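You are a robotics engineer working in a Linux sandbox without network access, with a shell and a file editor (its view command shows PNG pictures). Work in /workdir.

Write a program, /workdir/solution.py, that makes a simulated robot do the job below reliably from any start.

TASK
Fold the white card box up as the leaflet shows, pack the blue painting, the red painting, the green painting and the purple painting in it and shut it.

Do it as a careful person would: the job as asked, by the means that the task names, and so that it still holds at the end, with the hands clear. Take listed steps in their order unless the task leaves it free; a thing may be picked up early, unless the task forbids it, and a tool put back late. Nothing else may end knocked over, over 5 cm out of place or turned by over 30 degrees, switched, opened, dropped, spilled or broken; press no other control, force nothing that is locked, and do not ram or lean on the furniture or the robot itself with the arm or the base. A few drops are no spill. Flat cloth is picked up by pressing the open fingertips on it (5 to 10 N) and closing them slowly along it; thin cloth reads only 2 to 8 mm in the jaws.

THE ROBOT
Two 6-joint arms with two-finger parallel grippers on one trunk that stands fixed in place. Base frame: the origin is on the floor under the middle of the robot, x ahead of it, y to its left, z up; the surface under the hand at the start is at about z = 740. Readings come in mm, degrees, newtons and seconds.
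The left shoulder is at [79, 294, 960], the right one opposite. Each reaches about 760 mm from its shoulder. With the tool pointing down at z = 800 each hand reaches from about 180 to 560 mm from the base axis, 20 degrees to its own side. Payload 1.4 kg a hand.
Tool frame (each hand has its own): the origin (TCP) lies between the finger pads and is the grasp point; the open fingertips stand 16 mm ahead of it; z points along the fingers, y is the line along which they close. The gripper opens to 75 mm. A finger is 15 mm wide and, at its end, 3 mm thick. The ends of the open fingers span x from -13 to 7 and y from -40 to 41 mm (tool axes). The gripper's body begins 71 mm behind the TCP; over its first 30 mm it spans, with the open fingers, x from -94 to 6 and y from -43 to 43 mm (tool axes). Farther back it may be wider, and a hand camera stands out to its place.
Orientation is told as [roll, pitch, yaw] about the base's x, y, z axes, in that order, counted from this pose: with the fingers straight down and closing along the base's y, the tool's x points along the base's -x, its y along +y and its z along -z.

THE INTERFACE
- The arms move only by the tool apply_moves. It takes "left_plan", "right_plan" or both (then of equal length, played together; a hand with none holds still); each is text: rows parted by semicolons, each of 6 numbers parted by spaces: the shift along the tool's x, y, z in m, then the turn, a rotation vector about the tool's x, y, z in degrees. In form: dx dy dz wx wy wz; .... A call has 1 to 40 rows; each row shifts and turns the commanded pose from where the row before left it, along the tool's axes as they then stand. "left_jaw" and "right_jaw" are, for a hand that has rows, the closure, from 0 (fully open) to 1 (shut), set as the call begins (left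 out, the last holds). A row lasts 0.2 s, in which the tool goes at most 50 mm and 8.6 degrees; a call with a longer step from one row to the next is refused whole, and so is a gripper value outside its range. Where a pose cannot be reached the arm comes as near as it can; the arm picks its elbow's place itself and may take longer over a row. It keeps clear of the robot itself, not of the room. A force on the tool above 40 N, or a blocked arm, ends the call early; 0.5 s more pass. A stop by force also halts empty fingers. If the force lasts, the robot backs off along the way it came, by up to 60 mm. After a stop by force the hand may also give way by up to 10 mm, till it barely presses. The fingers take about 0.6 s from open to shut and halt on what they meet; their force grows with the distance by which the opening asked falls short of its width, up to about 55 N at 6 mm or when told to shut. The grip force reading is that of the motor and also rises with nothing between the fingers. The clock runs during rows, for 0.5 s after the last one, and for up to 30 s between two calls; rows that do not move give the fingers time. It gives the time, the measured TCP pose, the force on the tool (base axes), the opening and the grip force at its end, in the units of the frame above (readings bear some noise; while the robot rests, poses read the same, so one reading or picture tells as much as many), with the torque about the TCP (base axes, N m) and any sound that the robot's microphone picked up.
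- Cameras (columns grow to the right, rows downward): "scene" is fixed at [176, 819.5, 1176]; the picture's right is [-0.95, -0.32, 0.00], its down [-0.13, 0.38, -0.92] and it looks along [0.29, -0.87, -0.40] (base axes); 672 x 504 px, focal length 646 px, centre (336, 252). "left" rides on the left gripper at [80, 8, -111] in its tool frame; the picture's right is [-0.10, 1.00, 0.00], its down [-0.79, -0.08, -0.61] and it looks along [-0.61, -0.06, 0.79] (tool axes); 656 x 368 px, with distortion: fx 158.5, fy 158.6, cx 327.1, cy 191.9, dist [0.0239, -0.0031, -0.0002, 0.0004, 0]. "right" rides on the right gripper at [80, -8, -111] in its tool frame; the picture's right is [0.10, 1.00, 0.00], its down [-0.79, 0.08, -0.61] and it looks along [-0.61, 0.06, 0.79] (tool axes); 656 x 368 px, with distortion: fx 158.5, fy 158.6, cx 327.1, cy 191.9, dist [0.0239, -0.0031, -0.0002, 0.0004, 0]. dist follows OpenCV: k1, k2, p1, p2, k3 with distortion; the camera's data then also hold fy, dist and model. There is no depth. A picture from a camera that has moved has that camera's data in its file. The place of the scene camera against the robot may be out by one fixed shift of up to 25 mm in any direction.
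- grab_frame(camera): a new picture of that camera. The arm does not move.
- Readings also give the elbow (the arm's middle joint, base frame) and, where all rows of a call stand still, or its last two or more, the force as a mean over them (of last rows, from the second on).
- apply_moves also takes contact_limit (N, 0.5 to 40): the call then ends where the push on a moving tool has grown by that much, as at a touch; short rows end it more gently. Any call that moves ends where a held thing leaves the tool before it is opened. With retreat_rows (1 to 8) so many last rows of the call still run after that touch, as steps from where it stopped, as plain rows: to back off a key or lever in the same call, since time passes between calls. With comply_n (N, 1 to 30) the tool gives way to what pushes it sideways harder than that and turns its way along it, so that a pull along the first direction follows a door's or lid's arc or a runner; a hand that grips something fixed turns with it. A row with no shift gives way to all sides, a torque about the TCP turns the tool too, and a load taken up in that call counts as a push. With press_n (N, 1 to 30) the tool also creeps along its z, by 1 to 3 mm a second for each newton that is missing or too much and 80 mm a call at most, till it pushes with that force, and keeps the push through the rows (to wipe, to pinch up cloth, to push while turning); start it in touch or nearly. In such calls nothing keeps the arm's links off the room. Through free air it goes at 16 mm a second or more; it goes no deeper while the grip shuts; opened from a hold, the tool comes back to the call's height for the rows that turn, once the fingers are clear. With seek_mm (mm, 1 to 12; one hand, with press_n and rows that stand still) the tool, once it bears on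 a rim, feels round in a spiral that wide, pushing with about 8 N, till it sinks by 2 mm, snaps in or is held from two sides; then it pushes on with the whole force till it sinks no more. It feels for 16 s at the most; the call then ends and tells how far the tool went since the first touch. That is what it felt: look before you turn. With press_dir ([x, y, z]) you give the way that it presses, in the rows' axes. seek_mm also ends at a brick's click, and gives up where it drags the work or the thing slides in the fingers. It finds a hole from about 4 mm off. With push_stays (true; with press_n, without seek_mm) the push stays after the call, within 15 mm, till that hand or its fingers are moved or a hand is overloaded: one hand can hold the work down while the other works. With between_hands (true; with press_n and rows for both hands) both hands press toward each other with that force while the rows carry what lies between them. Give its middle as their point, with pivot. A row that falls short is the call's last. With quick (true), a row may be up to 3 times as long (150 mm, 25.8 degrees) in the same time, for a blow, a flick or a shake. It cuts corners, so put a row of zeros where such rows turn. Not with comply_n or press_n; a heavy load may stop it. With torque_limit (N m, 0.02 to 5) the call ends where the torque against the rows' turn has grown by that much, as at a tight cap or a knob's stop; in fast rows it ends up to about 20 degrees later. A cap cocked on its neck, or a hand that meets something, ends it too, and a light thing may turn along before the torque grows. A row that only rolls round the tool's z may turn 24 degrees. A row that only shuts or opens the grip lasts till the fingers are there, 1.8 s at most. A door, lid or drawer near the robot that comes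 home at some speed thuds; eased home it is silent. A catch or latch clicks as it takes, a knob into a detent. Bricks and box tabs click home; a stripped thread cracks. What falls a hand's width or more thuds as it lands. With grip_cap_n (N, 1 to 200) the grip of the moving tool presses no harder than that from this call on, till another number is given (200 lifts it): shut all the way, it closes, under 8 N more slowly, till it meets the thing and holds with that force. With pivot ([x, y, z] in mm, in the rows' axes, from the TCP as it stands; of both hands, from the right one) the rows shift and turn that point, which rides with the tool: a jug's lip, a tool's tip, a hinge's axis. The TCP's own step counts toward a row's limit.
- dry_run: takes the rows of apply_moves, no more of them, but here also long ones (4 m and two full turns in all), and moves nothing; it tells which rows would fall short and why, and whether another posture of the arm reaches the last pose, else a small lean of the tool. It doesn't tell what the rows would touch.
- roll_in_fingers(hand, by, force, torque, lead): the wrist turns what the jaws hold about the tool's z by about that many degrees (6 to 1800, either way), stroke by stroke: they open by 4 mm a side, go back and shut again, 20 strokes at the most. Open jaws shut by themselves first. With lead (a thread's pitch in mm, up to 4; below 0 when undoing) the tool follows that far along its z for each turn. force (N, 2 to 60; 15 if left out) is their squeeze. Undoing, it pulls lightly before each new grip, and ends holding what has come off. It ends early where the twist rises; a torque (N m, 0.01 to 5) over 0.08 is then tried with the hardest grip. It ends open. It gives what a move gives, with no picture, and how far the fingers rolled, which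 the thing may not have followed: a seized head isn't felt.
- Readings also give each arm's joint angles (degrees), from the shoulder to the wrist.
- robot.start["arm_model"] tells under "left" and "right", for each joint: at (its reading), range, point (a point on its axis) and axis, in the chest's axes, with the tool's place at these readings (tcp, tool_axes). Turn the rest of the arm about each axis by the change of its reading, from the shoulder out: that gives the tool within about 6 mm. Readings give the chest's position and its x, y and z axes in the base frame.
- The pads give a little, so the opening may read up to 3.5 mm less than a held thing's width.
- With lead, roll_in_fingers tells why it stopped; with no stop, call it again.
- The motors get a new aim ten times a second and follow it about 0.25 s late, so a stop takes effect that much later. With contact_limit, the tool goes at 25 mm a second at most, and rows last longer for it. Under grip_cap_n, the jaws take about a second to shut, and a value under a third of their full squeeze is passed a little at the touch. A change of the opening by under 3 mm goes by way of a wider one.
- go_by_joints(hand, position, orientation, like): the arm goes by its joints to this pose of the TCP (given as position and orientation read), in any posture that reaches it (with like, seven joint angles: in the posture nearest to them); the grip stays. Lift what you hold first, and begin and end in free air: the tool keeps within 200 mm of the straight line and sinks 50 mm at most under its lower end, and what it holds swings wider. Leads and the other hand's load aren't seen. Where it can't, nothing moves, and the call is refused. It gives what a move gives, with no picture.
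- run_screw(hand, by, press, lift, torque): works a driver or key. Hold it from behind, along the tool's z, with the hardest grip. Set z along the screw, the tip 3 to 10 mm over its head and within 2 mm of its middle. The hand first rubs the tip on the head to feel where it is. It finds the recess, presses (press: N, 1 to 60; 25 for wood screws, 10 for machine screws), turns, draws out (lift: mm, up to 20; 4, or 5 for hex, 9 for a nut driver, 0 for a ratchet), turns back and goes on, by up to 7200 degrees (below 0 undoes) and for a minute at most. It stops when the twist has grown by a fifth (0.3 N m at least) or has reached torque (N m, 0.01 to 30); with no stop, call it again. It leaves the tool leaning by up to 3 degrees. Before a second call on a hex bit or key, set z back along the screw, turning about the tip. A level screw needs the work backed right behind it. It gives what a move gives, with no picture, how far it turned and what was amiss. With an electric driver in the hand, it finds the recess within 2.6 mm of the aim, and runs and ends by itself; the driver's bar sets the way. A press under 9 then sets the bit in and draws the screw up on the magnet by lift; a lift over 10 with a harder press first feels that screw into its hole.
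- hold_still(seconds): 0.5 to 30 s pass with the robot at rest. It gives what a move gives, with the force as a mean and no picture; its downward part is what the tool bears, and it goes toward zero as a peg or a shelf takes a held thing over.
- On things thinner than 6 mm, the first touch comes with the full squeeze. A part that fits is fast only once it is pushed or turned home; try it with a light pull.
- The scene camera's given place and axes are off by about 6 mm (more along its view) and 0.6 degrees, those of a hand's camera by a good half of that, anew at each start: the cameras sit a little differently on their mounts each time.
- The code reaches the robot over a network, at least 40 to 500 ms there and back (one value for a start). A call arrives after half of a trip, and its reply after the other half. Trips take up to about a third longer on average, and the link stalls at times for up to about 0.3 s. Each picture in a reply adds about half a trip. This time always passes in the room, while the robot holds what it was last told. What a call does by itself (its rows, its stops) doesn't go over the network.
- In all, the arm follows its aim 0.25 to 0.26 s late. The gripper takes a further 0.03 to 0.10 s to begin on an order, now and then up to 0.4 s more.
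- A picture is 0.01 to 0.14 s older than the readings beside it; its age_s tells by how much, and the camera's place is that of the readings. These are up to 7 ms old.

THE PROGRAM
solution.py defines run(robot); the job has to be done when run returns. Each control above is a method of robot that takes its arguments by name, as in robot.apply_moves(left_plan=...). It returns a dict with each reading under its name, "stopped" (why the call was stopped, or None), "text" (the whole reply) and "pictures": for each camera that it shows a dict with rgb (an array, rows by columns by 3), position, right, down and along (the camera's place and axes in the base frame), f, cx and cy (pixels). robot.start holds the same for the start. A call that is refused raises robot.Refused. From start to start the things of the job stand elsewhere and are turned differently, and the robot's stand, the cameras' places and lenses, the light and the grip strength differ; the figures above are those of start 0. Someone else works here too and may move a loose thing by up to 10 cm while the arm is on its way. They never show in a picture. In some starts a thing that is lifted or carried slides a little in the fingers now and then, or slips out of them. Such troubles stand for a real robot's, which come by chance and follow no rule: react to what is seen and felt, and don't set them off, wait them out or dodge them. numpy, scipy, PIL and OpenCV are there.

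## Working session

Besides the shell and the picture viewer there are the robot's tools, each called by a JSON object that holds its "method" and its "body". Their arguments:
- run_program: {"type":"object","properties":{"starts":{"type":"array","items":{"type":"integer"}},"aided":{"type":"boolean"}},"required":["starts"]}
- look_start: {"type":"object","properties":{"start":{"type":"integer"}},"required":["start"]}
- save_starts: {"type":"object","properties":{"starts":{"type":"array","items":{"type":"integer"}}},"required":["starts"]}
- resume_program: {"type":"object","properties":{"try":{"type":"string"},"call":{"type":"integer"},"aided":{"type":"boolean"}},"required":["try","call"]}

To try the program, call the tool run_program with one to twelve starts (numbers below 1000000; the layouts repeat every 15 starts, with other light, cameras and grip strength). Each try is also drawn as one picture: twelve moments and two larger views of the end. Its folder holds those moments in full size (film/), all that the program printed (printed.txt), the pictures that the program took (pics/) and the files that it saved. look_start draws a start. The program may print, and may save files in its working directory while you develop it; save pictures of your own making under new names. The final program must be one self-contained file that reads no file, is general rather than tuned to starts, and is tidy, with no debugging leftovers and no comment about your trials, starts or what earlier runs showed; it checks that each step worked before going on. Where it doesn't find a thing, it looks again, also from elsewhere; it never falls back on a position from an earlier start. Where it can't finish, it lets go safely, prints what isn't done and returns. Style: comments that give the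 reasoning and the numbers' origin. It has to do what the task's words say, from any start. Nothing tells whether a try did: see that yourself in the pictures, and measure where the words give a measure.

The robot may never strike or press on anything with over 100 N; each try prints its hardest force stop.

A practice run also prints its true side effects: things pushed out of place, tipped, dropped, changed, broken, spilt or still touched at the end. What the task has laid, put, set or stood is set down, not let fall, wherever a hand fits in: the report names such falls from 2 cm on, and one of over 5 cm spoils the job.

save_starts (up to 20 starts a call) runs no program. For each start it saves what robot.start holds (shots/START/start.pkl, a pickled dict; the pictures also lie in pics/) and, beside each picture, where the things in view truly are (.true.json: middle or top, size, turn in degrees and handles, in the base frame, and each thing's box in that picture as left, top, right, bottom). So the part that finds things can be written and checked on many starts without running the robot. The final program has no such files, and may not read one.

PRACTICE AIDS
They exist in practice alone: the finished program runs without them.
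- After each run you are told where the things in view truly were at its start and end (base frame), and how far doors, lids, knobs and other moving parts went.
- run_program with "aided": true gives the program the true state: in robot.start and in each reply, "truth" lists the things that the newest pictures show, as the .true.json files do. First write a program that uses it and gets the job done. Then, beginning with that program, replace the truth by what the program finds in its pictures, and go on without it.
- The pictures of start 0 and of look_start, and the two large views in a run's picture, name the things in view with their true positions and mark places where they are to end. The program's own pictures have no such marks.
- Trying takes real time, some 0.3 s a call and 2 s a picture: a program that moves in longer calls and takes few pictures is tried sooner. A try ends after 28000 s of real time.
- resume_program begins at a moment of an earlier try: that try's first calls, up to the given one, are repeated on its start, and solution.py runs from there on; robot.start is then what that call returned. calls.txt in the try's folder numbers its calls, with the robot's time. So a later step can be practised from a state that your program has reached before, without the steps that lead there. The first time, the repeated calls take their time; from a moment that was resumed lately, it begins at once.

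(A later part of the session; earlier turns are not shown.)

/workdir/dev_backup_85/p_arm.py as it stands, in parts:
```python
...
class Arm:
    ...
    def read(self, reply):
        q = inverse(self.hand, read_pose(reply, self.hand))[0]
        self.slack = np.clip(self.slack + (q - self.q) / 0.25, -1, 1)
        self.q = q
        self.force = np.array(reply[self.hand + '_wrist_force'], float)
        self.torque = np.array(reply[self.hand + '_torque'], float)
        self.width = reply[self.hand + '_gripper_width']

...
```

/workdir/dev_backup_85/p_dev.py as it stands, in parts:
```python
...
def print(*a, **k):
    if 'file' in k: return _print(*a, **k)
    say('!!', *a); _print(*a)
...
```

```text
truly, parts that move: white card box right front ear turns from 90 (shut) to 0 (open) degrees: -0 at the start, -37.4 to 162.8 on the way, 89.5 at the end; white card box right side turns from 90 (shut) to 0 (open) degrees: 0 at the start, -0.1 to 149.3 on the way, 88.9 at the end; white card box right back ear turns from 90 (shut) to 0 (open) degrees: 0 at the start, -37.4 to 165.9 on the way, 90 at the end; white card box front wall turns from 90 (shut) to 0 (open) degrees: -0 at the start, -2.4 to 90.8 on the way, 89.3 at the end; white card box wall top turns from 90 (shut) to 0 (open) degrees: -0 at the start, -0.8 to 98.8 on the way, 89 at the end; white card box inner wall turns from 90 (shut) to 0 (open) degrees: 0 at the start, -0.3 to 109.8 on the way, 90.4 at the end; white card box left side turns from 90 (shut) to 0 (open) degrees: 0 at the start, 0 to 146.1 on the way, 89.7 at the end; white card box back wall turns from 90 (shut) to 0 (open) degrees: -0 at the start, -1.6 to 90.6 on the way, 87.3 at the end
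Trying again, as the card slipped off the fingertip.
The box is folded, packed and shut.

start 74: the program ran to its end; ended at 1474 s after 706 calls; force stops 2, the hardest at 40 N; side effects: none; picture: runs/085_start74/film.png
truly, at the start (base frame, mm): white card box middle [401.0, 11.0, 741.0], turned -97.0 degrees; blue painting middle [395.0, 281.0, 748.0], turned -84.0 degrees; white card box inside top [403.0, 11.0, 743.0], turned -97.0 degrees; red painting middle [284.0, -218.0, 748.0], turned -170.0 degrees; green painting middle [282.0, 236.0, 748.0], turned 124.0 degrees; purple painting middle [444.0, -189.0, 748.0], turned -126.0 degrees; white card box right front ear middle [295.0, -89.0, 741.0], turned to -0.0 degrees (shut 90.0, open 0.0); white card box left front ear middle [324.0, 135.0, 741.0], turned to -0.0 degrees (shut 90.0, open 0.0); white card box wall top middle [287.0, 26.0, 741.0], turned to -0.0 degrees (shut 90.0, open 0.0); white card box inner wall middle [263.0, 29.0, 741.0], turned to 0.0 degrees (shut 90.0, open 0.0); white card box front wall middle [311.0, 23.0, 741.0], turned to -0.0 degrees (shut 90.0, open 0.0); white card box left side middle [416.0, 123.0, 741.0], turned to 0.0 degrees (shut 90.0, open 0.0); white card box right side middle [387.0, -101.0, 741.0], turned to 0.0 degrees (shut 90.0, open 0.0); white card box left back ear middle [506.0, 111.0, 741.0], turned to 0.0 degrees (shut 90.0, open 0.0); white card box right back ear middle [476.0, -113.0, 741.0], turned to 0.0 degrees (shut 90.0, open 0.0); white card box back wall middle [491.0, -1.0, 741.0], turned to -0.0 degrees (shut 90.0, open 0.0)
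truly, at the end (base frame, mm): white card box middle [404.0, -41.0, 741.0], turned 0.0 degrees; white card box inside top [404.0, -40.0, 743.0], turned 0.0 degrees; yellow divider middle [323.0, -575.0, 785.0], turned -90.0 degrees; red divider middle [365.0, -575.0, 785.0], turned -90.0 degrees; gold roller middle [326.0, 579.0, 761.0], turned 37.0 degrees; blue divider middle [405.0, -575.0, 785.0], turned -90.0 degrees; silver roller middle [391.0, 590.0, 761.0], turned 8.0 degrees; red divider middle [447.0, -575.0, 785.0], turned -90.0 degrees; divider rack middle [406.0, -575.0, 751.0], turned -90.0 degrees; roller rest middle [396.0, 590.0, 746.0], turned -90.0 degrees; yellow divider middle [489.0, -575.0, 785.0], turned -90.0 degrees; hand wheel middle [464.0, 590.0, 769.0], turned 180.0 degrees; white card box left front ear middle [339.0, -107.0, 763.0], turned to 89.5 degrees (shut 90.0, open 0.0); white card box wall top middle [403.0, -108.0, 785.0], turned to 90.0 degrees (shut 90.0, open 0.0); white card box front wall middle [403.0, -111.0, 763.0], turned to 89.3 degrees (shut 90.0, open 0.0); white card box inner wall middle [403.0, -104.0, 763.0], turned to 89.5 degrees (shut 90.0, open 0.0)
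truly, parts that move: white card box right front ear turns from 90 (shut) to 0 (open) degrees: -0 at the start, -34.6 to 163.1 on the way, 89.5 at the end; white card box left front ear turns from 90 (shut) to 0 (open) degrees: -0 at the start, -42.1 to 163 on the way, 89.5 at the end; white card box wall top turns from 90 (shut) to 0 (open) degrees: -0 at the start, -0.5 to 98.9 on the way, 90 at the end; white card box inner wall turns from 90 (shut) to 0 (open) degrees: 0 at the start, -0.3 to 109.7 on the way, 89.5 at the end; white card box front wall turns from 90 (shut) to 0 (open) degrees: -0 at the start, -1.8 to 90.9 on the way, 89.3 at the end; white card box left side turns from 90 (shut) to 0 (open) degrees: 0 at the start, -0.1 to 150.6 on the way, 89.6 at the end; white card box right side turns from 90 (shut) to 0 (open) degrees: 0 at the start, 0 to 148.5 on the way, 89 at the end; white card box left back ear turns from 90 (shut) to 0 (open) degrees: 0 at the start, -42.1 to 165.8 on the way, 89.4 at the end
Trying again, as stopped in row 4 (right hand): the force on the tool passed its limit at 40 N (the readings are from after the stop); the commanded pose is now the measured one.
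Trying again, as stopped in row 4 (left hand): the force on the tool passed its limit at 40 N (the readings are from after the stop); the commanded pose is now the measured one.
Trying again, as a place is out of reach.
The box is folded, packed and shut.

start 75: the program ran to its end; ended at 1361 s after 699 calls; force stops 0; side effects: none; picture: runs/085_start75/film.png
truly, at the start (base frame, mm): white card box middle [398.0, 3.0, 741.0], turned -119.0 degrees; blue painting middle [256.0, 295.0, 748.0], turned 66.0 degrees; white card box inside top [400.0, 2.0, 743.0], turned -119.0 degrees; red painting middle [271.0, -252.0, 748.0], turned 109.0 degrees; green painting middle [384.0, 279.0, 748.0], turned -129.0 degrees; purple painting middle [421.0, -230.0, 748.0], turned -145.0 degrees; white card box left front ear middle [373.0, 147.0, 741.0], turned to -0.0 degrees (shut 90.0, open 0.0); white card box inner wall middle [276.0, 72.0, 741.0], turned to 0.0 degrees (shut 90.0, open 0.0); white card box wall top middle [298.0, 60.0, 741.0], turned to -0.0 degrees (shut 90.0, open 0.0); white card box front wall middle [319.0, 47.0, 741.0], turned to -0.0 degrees (shut 90.0, open 0.0); white card box left side middle [454.0, 101.0, 741.0], turned to 0.0 degrees (shut 90.0, open 0.0); white card box right front ear middle [262.0, -50.0, 741.0], turned to -0.0 degrees (shut 90.0, open 0.0); white card box right side middle [343.0, -96.0, 741.0], turned to 0.0 degrees (shut 90.0, open 0.0); white card box left back ear middle [532.0, 57.0, 741.0], turned to 0.0 degrees (shut 90.0, open 0.0); white card box back wall middle [477.0, -42.0, 741.0], turned to -0.0 degrees (shut 90.0, open 0.0); white card box right back ear middle [421.0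, -140.0, 741.0], turned to 0.0 degrees (shut 90.0, open 0.0)
truly, at the end (base frame, mm): white card box middle [414.0, -51.0, 741.0], turned -1.0 degrees; white card box inside top [414.0, -50.0, 743.0], turned -1.0 degrees; yellow divider middle [323.0, -575.0, 785.0], turned -90.0 degrees; red divider middle [365.0, -575.0, 785.0], turned -90.0 degrees; blue divider middle [405.0, -575.0, 785.0], turned -90.0 degrees; gold roller middle [326.0, 579.0, 761.0], turned 37.0 degrees; red divider middle [447.0, -575.0, 785.0], turned -90.0 degrees; divider rack middle [406.0, -575.0, 751.0], turned -90.0 degrees; silver roller middle [391.0, 590.0, 761.0], turned 8.0 degrees; roller rest middle [396.0, 590.0, 746.0], turned -90.0 degrees; yellow divider middle [489.0, -575.0, 785.0], turned -90.0 degrees; hand wheel middle [464.0, 590.0, 769.0], turned 180.0 degrees; white card box left front ear middle [348.0, -116.0, 763.0], turned to 89.5 degrees (shut 90.0, open 0.0); white card box wall top middle [413.0, -117.0, 785.0], turned to 89.3 degrees (shut 90.0, open 0.0); white card box front wall middle [413.0, -121.0, 763.0], turned to 89.3 degrees (shut 90.0, open 0.0); white card box inner wall middle [413.0, -114.0, 763.0], turned to 89.9 degrees (shut 90.0, open 0.0)
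truly, parts that move: white card box left front ear turns from 90 (shut) to 0 (open) degrees: -0 at the start, -26.3 to 162.7 on the way, 89.5 at the end; white card box inner wall turns from 90 (shut) to 0 (open) degrees: 0 at the start, -0.3 to 105.6 on the way, 89.9 at the end; white card box wall top turns from 90 (shut) to 0 (open) degrees: -0 at the start, -0.5 to 98.4 on the way, 89.3 at the end; white card box front wall turns from 90 (shut) to 0 (open) degrees: -0 at the start, -2 to 91 on the way, 89.3 at the end; white card box left side turns from 90 (shut) to 0 (open) degrees: 0 at the start, -0.1 to 145.9 on the way, 89.1 at the end; white card box right front ear turns from 90 (shut) to 0 (open) degrees: -0 at the start, -50.6 to 162.6 on the way, 89.5 at the end; white card box right side turns from 90 (shut) to 0 (open) degrees: 0 at the start, -0.1 to 153.1 on the way, 89 at the end; white card box left back ear turns from 90 (shut) to 0 (open) degrees: 0 at the start, -26.3 to 166 on the way, 89.3 at the end
Trying again, as stopped in row 3 (left hand): the arm was blocked (hand on something outside); the commanded pose is now the measured one.
The box is folded, packed and shut.

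start 76: the program ran to its end; ended at 1360 s after 719 calls; force stops 1, the hardest at 40 N; side effects: none; picture: runs/085_start76/film.png
truly, at the start (base frame, mm): white card box middle [468.0, 44.0, 741.0], turned -95.0 degrees; blue painting middle [317.0, 265.0, 748.0], turned 61.0 degrees; white card box inside top [469.0, 44.0, 743.0], turned -95.0 degrees; red painting middle [397.0, -142.0, 748.0], turned -30.0 degrees; green painting middle [434.0, 270.0, 748.0], turned 126.0 degrees; purple painting middle [292.0, -118.0, 748.0], turned 140.0 degrees; white card box left front ear middle [386.0, 165.0, 741.0], turned to -0.0 degrees (shut 90.0, open 0.0); white card box left side middle [478.0, 157.0, 741.0], turned to 0.0 degrees (shut 90.0, open 0.0); white card box front wall middle [377.0, 53.0, 741.0], turned to -0.0 degrees (shut 90.0, open 0.0); white card box wall top middle [352.0, 55.0, 741.0], turned to -0.0 degrees (shut 90.0, open 0.0); white card box inner wall middle [328.0, 57.0, 741.0], turned to 0.0 degrees (shut 90.0, open 0.0); white card box left back ear middle [568.0, 148.0, 741.0], turned to 0.0 degrees (shut 90.0, open 0.0); white card box right front ear middle [365.0, -60.0, 741.0], turned to -0.0 degrees (shut 90.0, open 0.0); white card box back wall middle [558.0, 36.0, 741.0], turned to -0.0 degrees (shut 90.0, open 0.0); white card box right side middle [457.0, -69.0, 741.0], turned to 0.0 degrees (shut 90.0, open 0.0); white card box left lid wing middle [655.0, 130.0, 741.0], turned to 0.0 degrees (shut 90.0, open 0.0)
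truly, at the end (base frame, mm): white card box middle [401.0, -48.0, 741.0], turned -1.0 degrees; white card box inside top [401.0, -46.0, 743.0], turned -1.0 degrees; yellow divider middle [373.0, -525.0, 785.0], turned -90.0 degrees; red divider middle [415.0, -525.0, 785.0], turned -90.0 degrees; blue divider middle [455.0, -525.0, 785.0], turned -90.0 degrees; divider rack middle [456.0, -525.0, 751.0], turned -90.0 degrees; red divider middle [497.0, -525.0, 785.0], turned -90.0 degrees; white card box left front ear middle [335.0, -113.0, 763.0], turned to 89.5 degrees (shut 90.0, open 0.0); gold roller middle [376.0, 629.0, 761.0], turned 37.0 degrees; yellow divider middle [539.0, -525.0, 785.0], turned -90.0 degrees; white card box wall top middle [400.0, -114.0, 785.0], turned to 83.6 degrees (shut 90.0, open 0.0); white card box front wall middle [400.0, -117.0, 763.0], turned to 89.3 degrees (shut 90.0, open 0.0); white card box inner wall middle [400.0, -110.0, 764.0], turned to 95.4 degrees (shut 90.0, open 0.0); silver roller middle [441.0, 640.0, 761.0], turned 8.0 degrees; roller rest middle [446.0, 640.0, 746.0], turned -90.0 degrees; white card box left side middle [309.0, -47.0, 763.0], turned to 89.6 degrees (shut 90.0, open 0.0)
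truly, parts that move: white card box left front ear turns from 90 (shut) to 0 (open) degrees: -0 at the start, -42.5 to 163.1 on the way, 89.5 at the end; white card box left side turns from 90 (shut) to 0 (open) degrees: 0 at the start, -0.1 to 150.7 on the way, 89.6 at the end; white card box front wall turns from 90 (shut) to 0 (open) degrees: -0 at the start, -2.2 to 90.9 on the way, 89.3 at the end; white card box wall top turns from 90 (shut) to 0 (open) degrees: -0 at the start, -0.5 to 98.5 on the way, 83.6 at the end; white card box inner wall turns from 90 (shut) to 0 (open) degrees: 0 at the start, -0.2 to 108.3 on the way, 95.4 at the end; white card box left back ear turns from 90 (shut) to 0 (open) degrees: 0 at the start, -42.4 to 166.7 on the way, 89.6 at the end; white card box right front ear turns from 90 (shut) to 0 (open) degrees: -0 at the start, -56.9 to 163.1 on the way, 89.5 at the end; white card box back wall turns from 90 (shut) to 0 (open) degrees: -0 at the start, -3.5 to 90.6 on the way, 88 at the end
Trying again, as stopped in row 4 (left hand): the force on the tool passed its limit at 40 N (the readings are from after the stop); the commanded pose is now the measured one.
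The box is folded, packed and shut.
```

```bash
cd /workdir/runs; for d in 085_start*; do echo "--- $d $(tail -1 $d/printed.txt | cut -c1-100) $(grep END $d/log.txt | cut -c1-20)"; grep -B0 '!!\|HALT\|MOVED' $d/log.txt | grep -v folded | cut -c1-110 | sort | uniq -c; done
```

```text
--- 085_start65 The box is folded, packed and shut. END t1273 cpu111 {'h
--- 085_start66 The box is folded, packed and shut. END t1489 cpu100 {'i
--- 085_start67 The box is folded, packed and shut. END t1182 cpu94 {'ea
      1 !! Trying again, as the blue painting is not in the fingers.
      1 --
--- 085_start68 The box is folded, packed and shut. END t1272 cpu104 {'e
--- 085_start69 The box is folded, packed and shut. END t1197 cpu97 {'si
--- 085_start70 The box is folded, packed and shut. END t1354 cpu108 {'e
      1  MOVED
      1 --
--- 085_start71 The box is folded, packed and shut. END t1316 cpu100 {'e
--- 085_start72 The box is folded, packed and shut. END t1229 cpu100 {'s
--- 085_start73 The box is folded, packed and shut. END t1489 cpu103 {'e
      1  MOVED
      1 !! Trying again, as the card slipped off the fingertip.
      2 --
--- 085_start74 The box is folded, packed and shut. END t1473 cpu108 {'e
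      1 !! Trying again, as a place is out of reach.
      1 !! Trying again, as stopped in row 4 (left hand): the force on the tool passed its limit at 40 N (the readings
      1 !! Trying again, as stopped in row 4 (right hand): the force on the tool passed its limit at 40 N (the reading
      3 --
--- 085_start75 The box is folded, packed and shut. END t1361 cpu114 {'e
      3  MOVED
      1 !! Trying again, as stopped in row 3 (left hand): the arm was blocked (hand on something outside); the command
      4 --
--- 085_start76 The box is folded, packed and shut. END t1360 cpu110 {'e
      1 !! Trying again, as stopped in row 4 (left hand): the force on the tool passed its limit at 40 N (the readings
      1 --
```

```bash
cd /workdir/runs; for s in 74 75 76; do echo "--- $s"; grep -B3 '!! Try' 085_start$s/log.txt | grep -v "TEXT\|^--" | cut -c1-170; done; for d in 085_start*; do grep END $d/log.txt | python3 -c "
import sys,re
l=sys.stdin.read(); d=eval(l[l.index('{'):]); print('$d'[-2:], ' '.join('%s=%d'%(k,d[k]) for k in sorted(d)))"; done
```

```text
--- 74
#412 fold:wingR r[117 187 8] e[-1 -2 0] F[0 2 7] w29 
#413 fold:wingR r[104 188 9] e[0 0 0] F[0 1 0] w30 
!! Trying again, as stopped in row 4 (right hand): the force on the tool passed its limit at 40 N (the readings are from after the stop); the commanded pose is now the me
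#457 fold:wingL l[-118 195 10] e[0 -1 1] F[0 -1 6] w30 
#458 fold:wingL l[-108 196 10] e[0 0 0] F[0 0 0] w30 
!! Trying again, as stopped in row 4 (left hand): the force on the tool passed its limit at 40 N (the readings are from after the stop); the commanded pose is now the mea
#480 fold:wingL l[-90 198 14] e[-13 1 -4] F[-4 -3 0] w30 
#481 fold:wingL l[-70 198 23] e[0 0 0] F[-4 5 0] w30 wingL=86
!! Trying again, as a place is out of reach.
--- 75
#533 raise_back l[2 99 19] e[3 -1 -7] F[0 3 -5] w0 back=40 lid=26
#534 raise_back l[3 86 37] e[0 0 0] F[0 0 0] w0 back=53 lid=18 box(433 -195 742 y17 t1)
!! Trying again, as stopped in row 3 (left hand): the arm was blocked (hand on something outside); the commanded pose is now the measured one.
--- 76
#531 fold:flap l[0 275 9] e[0 2 1] F[0 1 6] w30 
#532 fold:flap l[2 271 9] e[0 0 0] F[1 1 0] w30 
!! Trying again, as stopped in row 4 (left hand): the force on the tool passed its limit at 40 N (the readings are from after the stop); the commanded pose is now the mea
65 back=87 earL=90 earR=90 flap=84 front=89 heelL=90 heelR=90 inner=92 lid=96 sideL=90 sideR=89 top=87 wingL=97 wingR=96
66 back=88 earL=90 earR=90 flap=84 front=89 heelL=90 heelR=90 inner=91 lid=95 sideL=89 sideR=89 top=88 wingL=102 wingR=98
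67 back=89 earL=90 earR=90 flap=86 front=89 heelL=89 heelR=89 inner=94 lid=94 sideL=90 sideR=89 top=85 wingL=98 wingR=97
68 back=88 earL=90 earR=90 flap=84 front=89 heelL=89 heelR=90 inner=88 lid=95 sideL=90 sideR=89 top=91 wingL=97 wingR=96
69 back=89 earL=90 earR=90 flap=86 front=89 heelL=89 heelR=89 inner=91 lid=94 sideL=89 sideR=89 top=88 wingL=97 wingR=95
70 back=87 earL=90 earR=90 flap=84 front=89 heelL=90 heelR=90 inner=90 lid=96 sideL=89 sideR=89 top=89 wingL=98 wingR=96
71 back=90 earL=90 earR=90 flap=87 front=89 heelL=90 heelR=90 inner=97 lid=93 sideL=89 sideR=88 top=82 wingL=98 wingR=98
72 back=87 earL=90 earR=90 flap=84 front=89 heelL=90 heelR=90 inner=97 lid=96 sideL=89 sideR=88 top=82 wingL=96 wingR=97
73 back=87 earL=90 earR=90 flap=84 front=89 heelL=90 heelR=90 inner=90 lid=95 sideL=89 sideR=89 top=89 wingL=98 wingR=98
74 back=88 earL=90 earR=90 flap=85 front=89 heelL=89 heelR=89 inner=90 lid=94 sideL=90 sideR=89 top=90 wingL=98 wingR=98
75 back=87 earL=90 earR=90 flap=84 front=89 heelL=89 heelR=89 inner=90 lid=96 sideL=89 sideR=89 top=89 wingL=96 wingR=97
76 back=88 earL=90 earR=90 flap=85 front=89 heelL=90 heelR=89 inner=95 lid=95 sideL=90 sideR=89 top=84 wingL=97 wingR=97
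```

```bash
cd /workdir/runs; for s in 71 72 76 68 74; do echo "--- $s"; awk '/== .*roll_front/{p=1} /== DONE lock/{p=0} p' 085_start$s/log.txt | grep -v "pic\|LOOK" | tail -9 | cut -c1-130; done
```

```text
--- 71
#337 roll_front r[-6 -65 1] e[1 1 -2] F[0 0 20] w9 top=81 inner=100 back=1 box(382 -42 741 y6 t0)
 TEXT #337 ['heard: click, click']
#338 roll_front r[-8 -65 1] e[0 1 0] F[-1 -1 1] w9 
#339 roll_front r[-9 -64 3] e[-1 1 0] F[0 -1 0] w22 inner=98
#340 roll_front r[-10 -65 57] e[-2 0 -3] F[1 0 0] w22 
#341 roll_front r[-11 -64 44] e[-3 -1 -3] F[1 1 31] w2 
#342 roll_front r[-10 -63 72] e[-2 0 -2] F[1 0 -2] w2 
#343 roll_front l[-3 50 23] e[-1 1 -2] F[1 0 -1] w0 
#344 roll_front l[-1 48 74] e[1 -1 -2] F[0 -1 0] w0 
--- 72
#349 roll_front r[-8 -63 1] e[0 2 -2] F[0 1 20] w9 top=81 inner=100 back=0 box(396 -46 741 y6 t0)
 TEXT #349 ['heard: click, click']
#350 roll_front r[-10 -63 2] e[-2 2 1] F[-1 0 -2] w9 
#351 roll_front r[-9 -62 4] e[0 1 2] F[-1 0 0] w22 inner=98
#352 roll_front r[-10 -62 58] e[-1 1 -2] F[1 1 -1] w22 
#353 roll_front r[-11 -61 43] e[-3 1 -4] F[2 1 29] w2 top=82 inner=97
#354 roll_front r[-10 -61 72] e[-2 1 -3] F[0 0 -1] w2 
#355 roll_front l[4 51 26] e[3 1 1] F[1 0 -1] w0 
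#356 roll_front l[6 51 77] e[4 1 1] F[1 -1 -1] w0 
--- 76
#372 roll_front r[-6 -64 3] e[2 2 -1] F[0 -1 20] w9 top=80 inner=100 back=1 box(383 -50 741 y5 t0)
 TEXT #372 ['heard: click, click']
#373 roll_front r[-7 -64 2] e[1 2 0] F[-1 -1 0] w9 
#374 roll_front r[-7 -62 4] e[1 2 0] F[1 0 0] w22 inner=99
#375 roll_front r[-11 -64 55] e[-3 0 -5] F[0 0 -2] w22 
#376 roll_front r[-11 -62 43] e[-4 0 -4] F[0 0 29] w2 top=83 inner=96
#377 roll_front r[-10 -63 70] e[-2 0 -5] F[0 0 -1] w2 
#378 roll_front l[1 53 19] e[2 4 -7] F[0 0 -2] w0 
#379 roll_front l[0 53 68] e[1 4 -8] F[-1 1 -1] w0 
--- 68
#379 roll_front r[-7 -64 2] e[1 2 -1] F[-1 -1 21] w9 back=0 box(389 -49 741 y4 t0)
 TEXT #379 ['heard: click, click']
#380 roll_front r[-8 -64 2] e[-1 2 1] F[0 0 1] w9 
#381 roll_front r[-7 -61 4] e[1 3 1] F[-1 0 0] w22 inner=99
#382 roll_front r[-10 -62 55] e[-2 2 -5] F[0 -1 -1] w22 
#383 roll_front r[-10 -59 41] e[-3 3 -6] F[1 -1 30] w2 inner=85 top=94 front=91
#384 roll_front r[-10 -60 68] e[-2 3 -6] F[0 1 0] w2 front=89
#385 roll_front l[-2 55 18] e[-1 5 -8] F[0 0 -1] w0 
#386 roll_front l[-1 54 67] e[0 5 -9] F[0 -1 -1] w0 
--- 74
#336 roll_front r[-8 -63 2] e[0 2 -1] F[-1 -1 20] w9 back=0 box(386 -45 741 y5 t0)
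 TEXT #336 ['heard: click, click']
#337 roll_front r[-9 -63 2] e[-2 2 0] F[-2 -2 0] w9 
#338 roll_front r[-8 -61 3] e[0 2 0] F[-1 -1 0] w22 inner=99
#339 roll_front r[-11 -62 56] e[-2 1 -4] F[1 0 -2] w22 
#340 roll_front r[-13 -60 41] e[-6 2 -6] F[-1 0 30] w2 top=90 inner=89 sideR=89
#341 roll_front r[-12 -60 70] e[-4 2 -4] F[0 -1 -1] w2 
#342 roll_front l[-2 56 20] e[-1 5 -5] F[0 -1 -1] w0 
#343 roll_front l[-2 56 69] e[-1 5 -7] F[1 0 0] w0 
```

```bash
cd /workdir/dev && ls && cat mk.sh && diff -rq /workdir/dev_backup_85 /workdir/dev | head -20; wc -l p_*.py
```

```text
e1.py
e10.py
e11.py
e12.py
e13.py
e14.py
e15.py
e16.py
e17.py
e18.py
e19.py
e2.py
e20.py
e21.py
e22.py
e23.py
e24.py
e25.py
e26.py
e27.py
e28.py
e29.py
e3.py
e30.py
e31.py
e32.py
e33.py
e34.py
e35.py
e4.py
e5.py
e6.py
e7.py
e8.py
e9.py
fit2.py
fit_outline.py
fitcol.py
folds.py
kin.py
lg.sh
lib.py
m1.py
mk.sh
mock.py
old_see.py
opt.py
ortho.py
ov.py
p_arm.py
p_bench.py
p_cal.py
p_core.py
p_dev.py
p_devmove.py
p_fold.py
p_job.py
p_lid.py
p_paint.py
p_script.py
p_see.py
probe.py
sheet.py
snaps.py
spheres.npy
sub.py
sum.sh
t_col.py
t_dbg.py
t_dz.py
t_fit.py
t_late.py
t_look.py
t_p.py
t_paint.py
t_shows.py
t_track.py
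#!/bin/bash
# mk.sh [python lines]: dev build; mk.sh final: plain build
cd /workdir/dev; cat p_core.py p_see.py p_paint.py p_arm.py p_cal.py p_bench.py p_fold.py p_lid.py p_job.py > ../solution.py
if [ "$1" != final ]; then cat p_dev.py >> ../solution.py; for l in "$@"; do echo "$l" >> ../solution.py; done; fi; python3 -m py_compile ../solution.py
Only in /workdir/dev: e1.py
Only in /workdir/dev: e10.py
Only in /workdir/dev: e11.py
Only in /workdir/dev: e12.py
Only in /workdir/dev: e13.py
Only in /workdir/dev: e14.py
Only in /workdir/dev: e15.py
Only in /workdir/dev: e16.py
Only in /workdir/dev: e17.py
Only in /workdir/dev: e18.py
Only in /workdir/dev: e19.py
Only in /workdir/dev: e2.py
Only in /workdir/dev: e20.py
Only in /workdir/dev: e21.py
Only in /workdir/dev: e22.py
Only in /workdir/dev: e23.py
Only in /workdir/dev: e24.py
Only in /workdir/dev: e25.py
Only in /workdir/dev: e26.py
Only in /workdir/dev: e27.py
   349 p_arm.py
   266 p_bench.py
    87 p_cal.py
   211 p_core.py
   144 p_dev.py
    49 p_devmove.py
   343 p_fold.py
   222 p_job.py
   243 p_lid.py
    56 p_paint.py
    44 p_script.py
   455 p_see.py
  2469 total
```

```bash
cd /workdir/dev && cat p_lid.py
```

```text
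# -------------------------------------------------------------------------------------------------- the front wall and the lid

# From the blank: the height of the front and back walls, the width of the front's top, and how far the flat front reaches out.
WALL, RIDGE, FRONT_EDGE = 43.2, 6.5, 91.3


def on_front(front, r=36.0, face=1):
    """A point on the front wall's outer (1) or inner (-1) face, r from its crease."""
    return HINGE + r * unit(front) + face * CARD / 2 * unit(front - 90)


def on_inner(front, bend, r):
    """Where a fingertip touches the inner wall, r from the ridge, when that wall is bent by `bend` against the front."""
    ridge = HINGE + WALL * unit(front) + RIDGE * unit(front + min(bend - 8, 90))
    return ridge + r * unit(front + bend) + np.interp(bend, [60, 120], [4.5, 1.5]) * unit(front + bend - 90)


def on_lid(wall, lid, r):
    """A point on the outside of the lid, r beyond its crease, in the frame of the back wall's crease."""
    return HINGE + WALL * unit(wall) + r * unit(wall + lid) + CARD / 2 * unit(wall + lid - 90)


def behind(wall):
    """Where shut fingertips touch the back wall's outside, just under its top."""
    return HINGE + (WALL - 4.2) * unit(wall) + np.interp(wall, [40, 80], [6, 4]) * unit(wall - 90)


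class Maker(Folder):
    """The work on the rolled front wall and on the lid. Its tables list places along the panels' paths, with the creases' forces."""

    def front_station(self):
        frame = self.crease('front')
        s = station(self.rig[facing_hand(frame)], frame, 30, [((100, 0, 0), 15), ((0, 0, 80), 5), ((45, 0, 15), -15)])
        # A finger widens away from its camera; this shift keeps it in the gap between the two ears.
        s.frame = shifted(frame, 8 * s.pose(np.zeros(3))[:3, 0] * [1, 1, 0])
        return s

    def hold_for_front(self, s, path):
        self.begin(s, path, [(x, y) for x in (-40, 0, 40) for y in (35, 50)])

    def crease_roll(self):
        """Sets the crease at the front wall's top, which is as stiff as the one at its foot and so won't bend by a push alone.

        The front is scooped upright and taken between the open fingers. The inner fingertip then presses the wall back down
        just below that crease, while the outer finger keeps the part beyond it upright. The other hand stays down.
        """
        s, out = self.front_station(), FRONT_EDGE + 10

        def scooped(a):
            push = min(a / 18, 1) * 2.6 * unit(a + 90) - np.interp(a, [30, 70], [3.5, 0]) * unit(a)
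            return s.at(FRONT_EDGE * unit(a) - [2.5, 0, min(10, 4 + a / 2)], np.interp(a, [50, 90], [15, 8]), push)

        def bent(front, lean, force):
            return s.at(on_front(front, 34, -1), lean, force * unit(0.7 * front - 90), -1)
        self.hold_for_front(s, [s.pose([out, 0, 50], 15), s.pose([0, 0, 80], 8), s.pose([15, 0, 58]), s.pose([34, 0, 3], -25, -1),
                                s.pose([-20, 0, 50], 20, -1), s.pose([0, 0, 5])])
        self.expect(front=14, top=44)
        self.rig.move({s.hand: [s.at([out, 0, z], 15) for z in (20, 2)]}, mm=8)
        for angles in ((6,), (18, 30), (42, 54), (66, 78)):
            self.work(s, [scooped(a) for a in angles], mm=6, rest=1)
        s.gap = 16
        self.work(s, s.at([-8, 0, 60], 4, -3 * X, -1), s.gap, mm=6)
        self.work(s, s.at([-6, 0, 35], 0, -2 * X, -1), mm=6)
        s.gap = 20
        down = (72, -6, 1.5), (60, -12, 4), (45, -16, 8), (30, -20, 11), (15, -24, 13), (0, -25, 15)
        self.work(s, [bent(*step) for step in down], s.gap, mm=4, rest=1)
        s.gap = 40
        away = [s.at([25, 0, 50], 15, finger=-1), s.at([35, 0, 85], 20, finger=-1)]
        self.work(s, [bent(10, -5, 5), bent(25, 5, 0)] + away, s.gap, mm=7)

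    def roll_front(self):
        """Raises the front against the ears and sweeps the inner wall over them, with the inner fingertip.

        The outer finger comes down outside and then closes in to back the front wall. An inner wall that is already bent
        sharply would duck under the fingertip, so the front is then raised by the outer finger instead.
        """
        s, front, bend = self.front_station(), self.angles['front'], self.bend
        sharp = bend > 60
        s.gap = 72 if sharp else 48
        first = s.pose(on_front(front) + 16 * X, 52) if sharp else s.pose(on_inner(front, bend, 26) + 18 * X, 20, -1)
        path = [shifted(first, 45 * Z), first, s.pose(on_front(88), 22), s.pose([-20, 0, 5], 0, -1)]
        if self.held:
            self.rig.move({s.hand: path[0]}, {s.hand: s.gap})
        else:
            self.hold_for_front(s, path)
        self.rig.move({s.hand: first}, mm=9)
        self.rig.heard, self.angles['top'] = '', 47
        self.expect(front=51, inner=bend - 47)
        if sharp:
            for front, s.gap, lean, force in ((62, 72, 50, 1.5), (78, 66, 45, 3.5), (89, 50, 36, 4.5)):
                self.work(s, s.at(on_front(front), lean, -force * X), s.gap, mm=4, rest=1)
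            s.gap = 40
        else:
            up = (45, 52, 20, 20, 2, 185), (68, 54, 17, 20, 3.6, 200), (88, 56, 18, 22, 5, 212), (90, 69, 24, 24, 6, 226)
            for front, least, r, lean, force, way in up:
                self.work(s, s.at(on_inner(front, max(bend, least), r), lean, force * unit(way), -1), mm=4, rest=1)
        self.work(s, s.at(on_inner(90, 85, 28), 22, 7 * unit(243), -1), s.gap, mm=4, rest=1)
        s.gap = 40
        for bend, lean, force in ((103, 16, 8), (107, 14, 11), (112, 12, 15), (112, 12, 20)):
            self.work(s, s.at(on_inner(90, bend, 29), lean, force * unit(bend + 152), -1), s.gap, mm=4, rest=1)
            if s.tip(-1)[2] < WALL - 1:
                break
        # How deep the tip got tells how far the inner wall stays bent, should it have to be rolled again.
        self.bend = np.interp(s.tip(-1)[2], [20, 45], [72, 52])
        self.pinch_front(s, 3 if s.tip(-1)[2] < 32 else force - 5)

    def pinch_front(self, s, press):
        """Sinks the fingers astride the two walls, and shuts them half way down, which folds the inner wall against the ears."""
        s.gap = 32
        self.work(s, [s.at([1.5, 0, z], lean, -press * Z - 2.5 * X) for z, lean in ((31, 6), (25, 0))], s.gap, mm=4, rest=1)
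        if s.tip(-1)[2] > WALL - 1.7:
            raise Trouble('the inner wall does not go down')
        s.gap, self.bend = 15, 90
        self.work(s, s.at([1.5, 0, 22], 0, -8 * Z - 2 * X), 0, mm=4, rest=3)
        if s.arm.width < CARD + 2:
            raise Trouble('the inner wall slipped out of the fingers')
        self.seat_front(s)

    def reseat_front(self):
        """Takes a rolled front wall that stands but hasn't clicked, and seats it again."""
        s = self.front_station()
        self.hold_for_front(s, [s.pose([5, 0, 80]), s.pose([1.5, 0, 5])])
        self.expect(front=self.angles['front'], inner=self.angles['inner'])
        self.rig.heard = ''
        self.work(s, [s.at([5, 0, z]) for z in (55, 35)], mm=7)
        self.seat_front(s)

    def seat_front(self, s):
        """Brings the inner wall's tabs into the floor's slots, which is heard as a click, and presses them home.

        The tabs drag on the floor, so the walls are squeezed at their very foot. That puts the tabs over the slots, but they
        don't sink by themselves: the fingers slide up with a light grip and draw the walls down with a firm one.
        """
        s.gap = 29
        self.work(s, [s.at([1.5, 0, z], 0, -press * Z - X) for z, press in ((20, 7), (5, 5))], s.gap, mm=4, rest=1, grip_cap_n=25)
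        # An inner wall that has sprung up stands on the pad as a strut, and over 30 N on that would unfold the top crease.
        if s.arm.width > s.gap + 4.5:
            raise Trouble('the inner wall has sprung up')
        s.gap = RIDGE + CARD
        self.work(s, s.at([1.5, 0, 6], 0, -X), 0, mm=4, rest=3, grip_cap_n=200)
        for height, squeeze in ((16, 9), (19, 8), (22, 8), (25, 7), (25, 6)):
            self.work(s, s.at([1.5, 0, height], 0, 5 * Z), 0, mm=3, rest=2, grip_cap_n=squeeze)
            self.work(s, s.at([1.5, 0, 3], 0, -18 * Z), 0, mm=3, rest=2, grip_cap_n=18)
            if 'click' in self.rig.heard:
                break
        # The push is taken off before the fingers open, or they would strike the floor.
        wall, _, height = s.tip(0)
        self.work(s, s.at([wall, 0, height], 0, -2 * Z, 0))
        self.work(s, s.at([wall, 0, height + 1], finger=0), 22, rest=2, grip_cap_n=200)
        self.work(s, s.at([wall, 0, 60], finger=0), mm=9)
        # The ridge is pressed level at its inner edge, 8 mm from the crease that resists: that takes nearly 30 N.
        self.work(s, [s.at([wall - 1.5, 0, z], 0, -press * Z, 0) for z, press in ((56, 0), (48, 1), (46, 29))], 2, mm=3, rest=1)
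        self.work(s, [s.at([wall - 1.5, 0, z], finger=0) for z in (46, 75)], mm=8)
        self.let_go()
        self.clicked = 'click' in self.rig.heard
        if self.clicked:
            self.unsure = []
            self.angles.update(top=82, inner=98)
            self.expect(front=89.5)

    def raise_back(self):
        """Sets the creases of the back wall and the lid while the tray is empty and can be held down.

        The shut fingers go in under the folded flap and slide down the lid, which bends its crease and lifts the back wall's top
        a little. They then drive along the bench under that top and push the wall upright.
        """
        frame, end = self.crease('back'), 88
        places = [((215, 0, 6), 52), (on_lid(10, 40, 100), 52), ((40, 0, 3), 50), (behind(end), 50)]
        s = station(self.rig[facing_hand(frame)], frame, 0, places)
        self.begin(s, [s.pose([215, 0, 56], 52), s.pose(*places[1]), s.pose(*places[3])], [(0, 0), (0, -10), (0, -20)],
                   coming=[{'back': a, 'lid': 30} for a in np.linspace(40, end, 7)])
        self.expect(back=self.angles['back'], lid=self.angles['lid'])
        self.rig.move({s.hand: s.pose([215, 0, 8], 52)}, mm=8)
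        self.work(s, s.at([180, 0, 7], 52, -1.5 * X), mm=5)
        down = (2, 12, 128, 1), (6, 30, 118, 1.2), (9, 50, 100, 1.4), (10, 62, 80, 1.8), (10, 63, 45, 2.5), (10, 60, 25, 2.5)
        self.work(s, [s.at(on_lid(wall, lid, r), 52, force * unit(wall + lid + 90)) for wall, lid, r, force in down], mm=7)
        # A fingertip that is pushed ahead along the bench can dig in, so each further go is a little higher.
        low = min(2 * self.tries['back'], 6)
        self.work(s, [s.at([58, 0, 12], 50, -X), s.at([56, 0, low], 50, -X - Z)], mm=6, rest=1)
        self.work(s, s.at([42, 0, low], 50, -4 * X - 2 * Z), mm=3, rest=1)

        def need(a):
            return np.interp(a, [14, 50], [4, 5.5]) * unit(max(140, a + 90))
        self.angles.update(back=0.44 * self.sweep(s, lambda a: (behind(a), 50), need, 5, end), lid=17)
        away = [s.at([70, 0, 25], 52), s.at([130, 0, 45], 52), s.at([150, 0, 90], 45)]
        self.work(s, [s.at(behind(65), 50, 2 * unit(155)), s.at(behind(45), 50)] + away, mm=7)
        self.let_go()

    def shut(self):
        """One hand props the front wall while the other brings the back wall and the lid over; then the first tucks the flap in.

        The packed tray can't be held down, so nothing pushes upward. The rear hand's upper fingertip pushes the lid near its
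        crease, where the push raises the back wall first and the wings pass inside the heels.
        """
        back, front, wall, lid = self.crease('back'), self.crease('front'), self.angles['back'], self.angles['lid']
        # The lower fingertip lies 45 mm below the upper one, and must stay off the bench.
        first, clear = np.maximum(on_lid(wall, lid, 47), 53 * Z), ((200, 0, 110), 52, -1)
        rear = station(self.rig[facing_hand(back)], back, 57,
                       [clear, (first, 52, -1), (on_lid(90, 84, 42), 40, -1), (on_lid(90, 90, 42), 30, -1)])
        fore = station(self.rig[other(rear.hand)], front, 0, [((30, 0, 80), 45), ((4, 0, 28), 45), ((20, 0, 31), 8)])
        self.approach({rear.hand: rear.pose(*clear), fore.hand: fore.pose([30, 0, 80], 45)}, {rear.hand: rear.gap - 2, fore.hand: 0})
        self.expect(back=wall, lid=lid)
        self.rig.move({rear.hand: [rear.pose(first + out * X, 52, -1) for out in (70, 12)],
                       fore.hand: [fore.pose([15, 0, 25], 45), fore.pose([6, 0, 22], 45)]}, mm=9)
        over = [(0.7 * wall + 27, lid + 6, 47, 0.8, 52), (0.35 * wall + 58, lid + 13, 46, 1.6, 50), (90, lid / 2 + 32, 45, 2.7, 46),
                (90, 58, 44, 3.7, 44), (90, 73, 43, 4.6, 42), (90, 84, 42, 6, 40)]
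        for wall, lid, r, force, lean in over:
            p, push = on_lid(wall, lid, r), force * unit(max(180, wall + lid + 80))
            self.rig.press({rear.hand: rear.at(p, lean, push, -1), fore.hand: fore.at([3.5, 0, 22], 45, push[0] * X)}, mm=5, rest=1)
            # This is where the lid would spring back to, should it have to be let go.
            self.angles.update(back=max(self.angles['back'], 0.56 * wall), lid=max(self.angles['lid'], 0.6 * lid))
            # Pressing on would crush a wing that has landed on a wall.
            if rear.tip(-1)[2] > p[2] + 18:
                raise Trouble('the lid does not come down')
        self.rig.press({rear.hand: rear.at(on_lid(90, 84, 42), 40, -7 * Z, -1), fore.hand: fore.at([10, 0, 22], 45)}, mm=4)
        self.rig.press({fore.hand: [fore.at([45, 0, 25], 40), fore.at([36, 0, 29], 8)]}, mm=9)
        self.rig.resync(fore.arm)
        self.tuck_flap(rear, fore)
        self.angles.update(back=88, lid=94, flap=85)

    def tuck_flap(self, rear, fore):
        """The flap has come down outside the front wall. It is pushed in while the lid is let up a little, and then pressed down.

        The rear hand rolls about its lower fingertip, which backs the box; how far that tip is pushed tells how far the box slid.
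        """
        prop = rear.tip()

        def both(x, z, lean, push, lift, press, **options):
            at_flap = fore.at([x - (rear.tip()[0] - CARD / 2), 0, z], lean, push)
            at_back = rear.at(prop, 40 + lift, 0.6 * push[0] * X - press * Z)
            self.rig.press({fore.hand: at_flap, rear.hand: at_back}, mm=4, rest=1, **options)
        inward = [(22, 30, 8, 0, 0, 7), (17, 30, 8, 1.5, 0, 6), (13, 38, 8, 2.5, 3, 4), (7, 48, 9, 3, 6, 3),
                  (-2, 50, 12, 3.5, 8, 2.5), (-10, 50, 15, 4, 9, 2.5), (-12, 50, 16, 4.5, 9, 2.5)]
        for x, z, lean, force, lift, press in inward:
            both(x, z, lean, -force * X, lift, press)
        for lift, press in ((5, 7), (1, 10), (-2, 12)):
            both(-9, 50, 17, Z - 4 * X, lift, press, deg=3)
        self.rig.press({fore.hand: [fore.at([8, 0, 56], 17), fore.at([50, 0, 80], 17)], rear.hand: rear.at(prop, 38, -12 * Z)}, mm=6)
        self.rig.press({rear.hand: rear.at(prop, 36, -13 * Z)}, mm=4, rest=1)
        self.rig.press({rear.hand: rear.at(prop + 3 * X, 40)}, mm=8)
        self.rig.press({rear.hand: [rear.at([20, 0, 60], 40), rear.at([60, 0, 120], 30)]}, mm=8)
```

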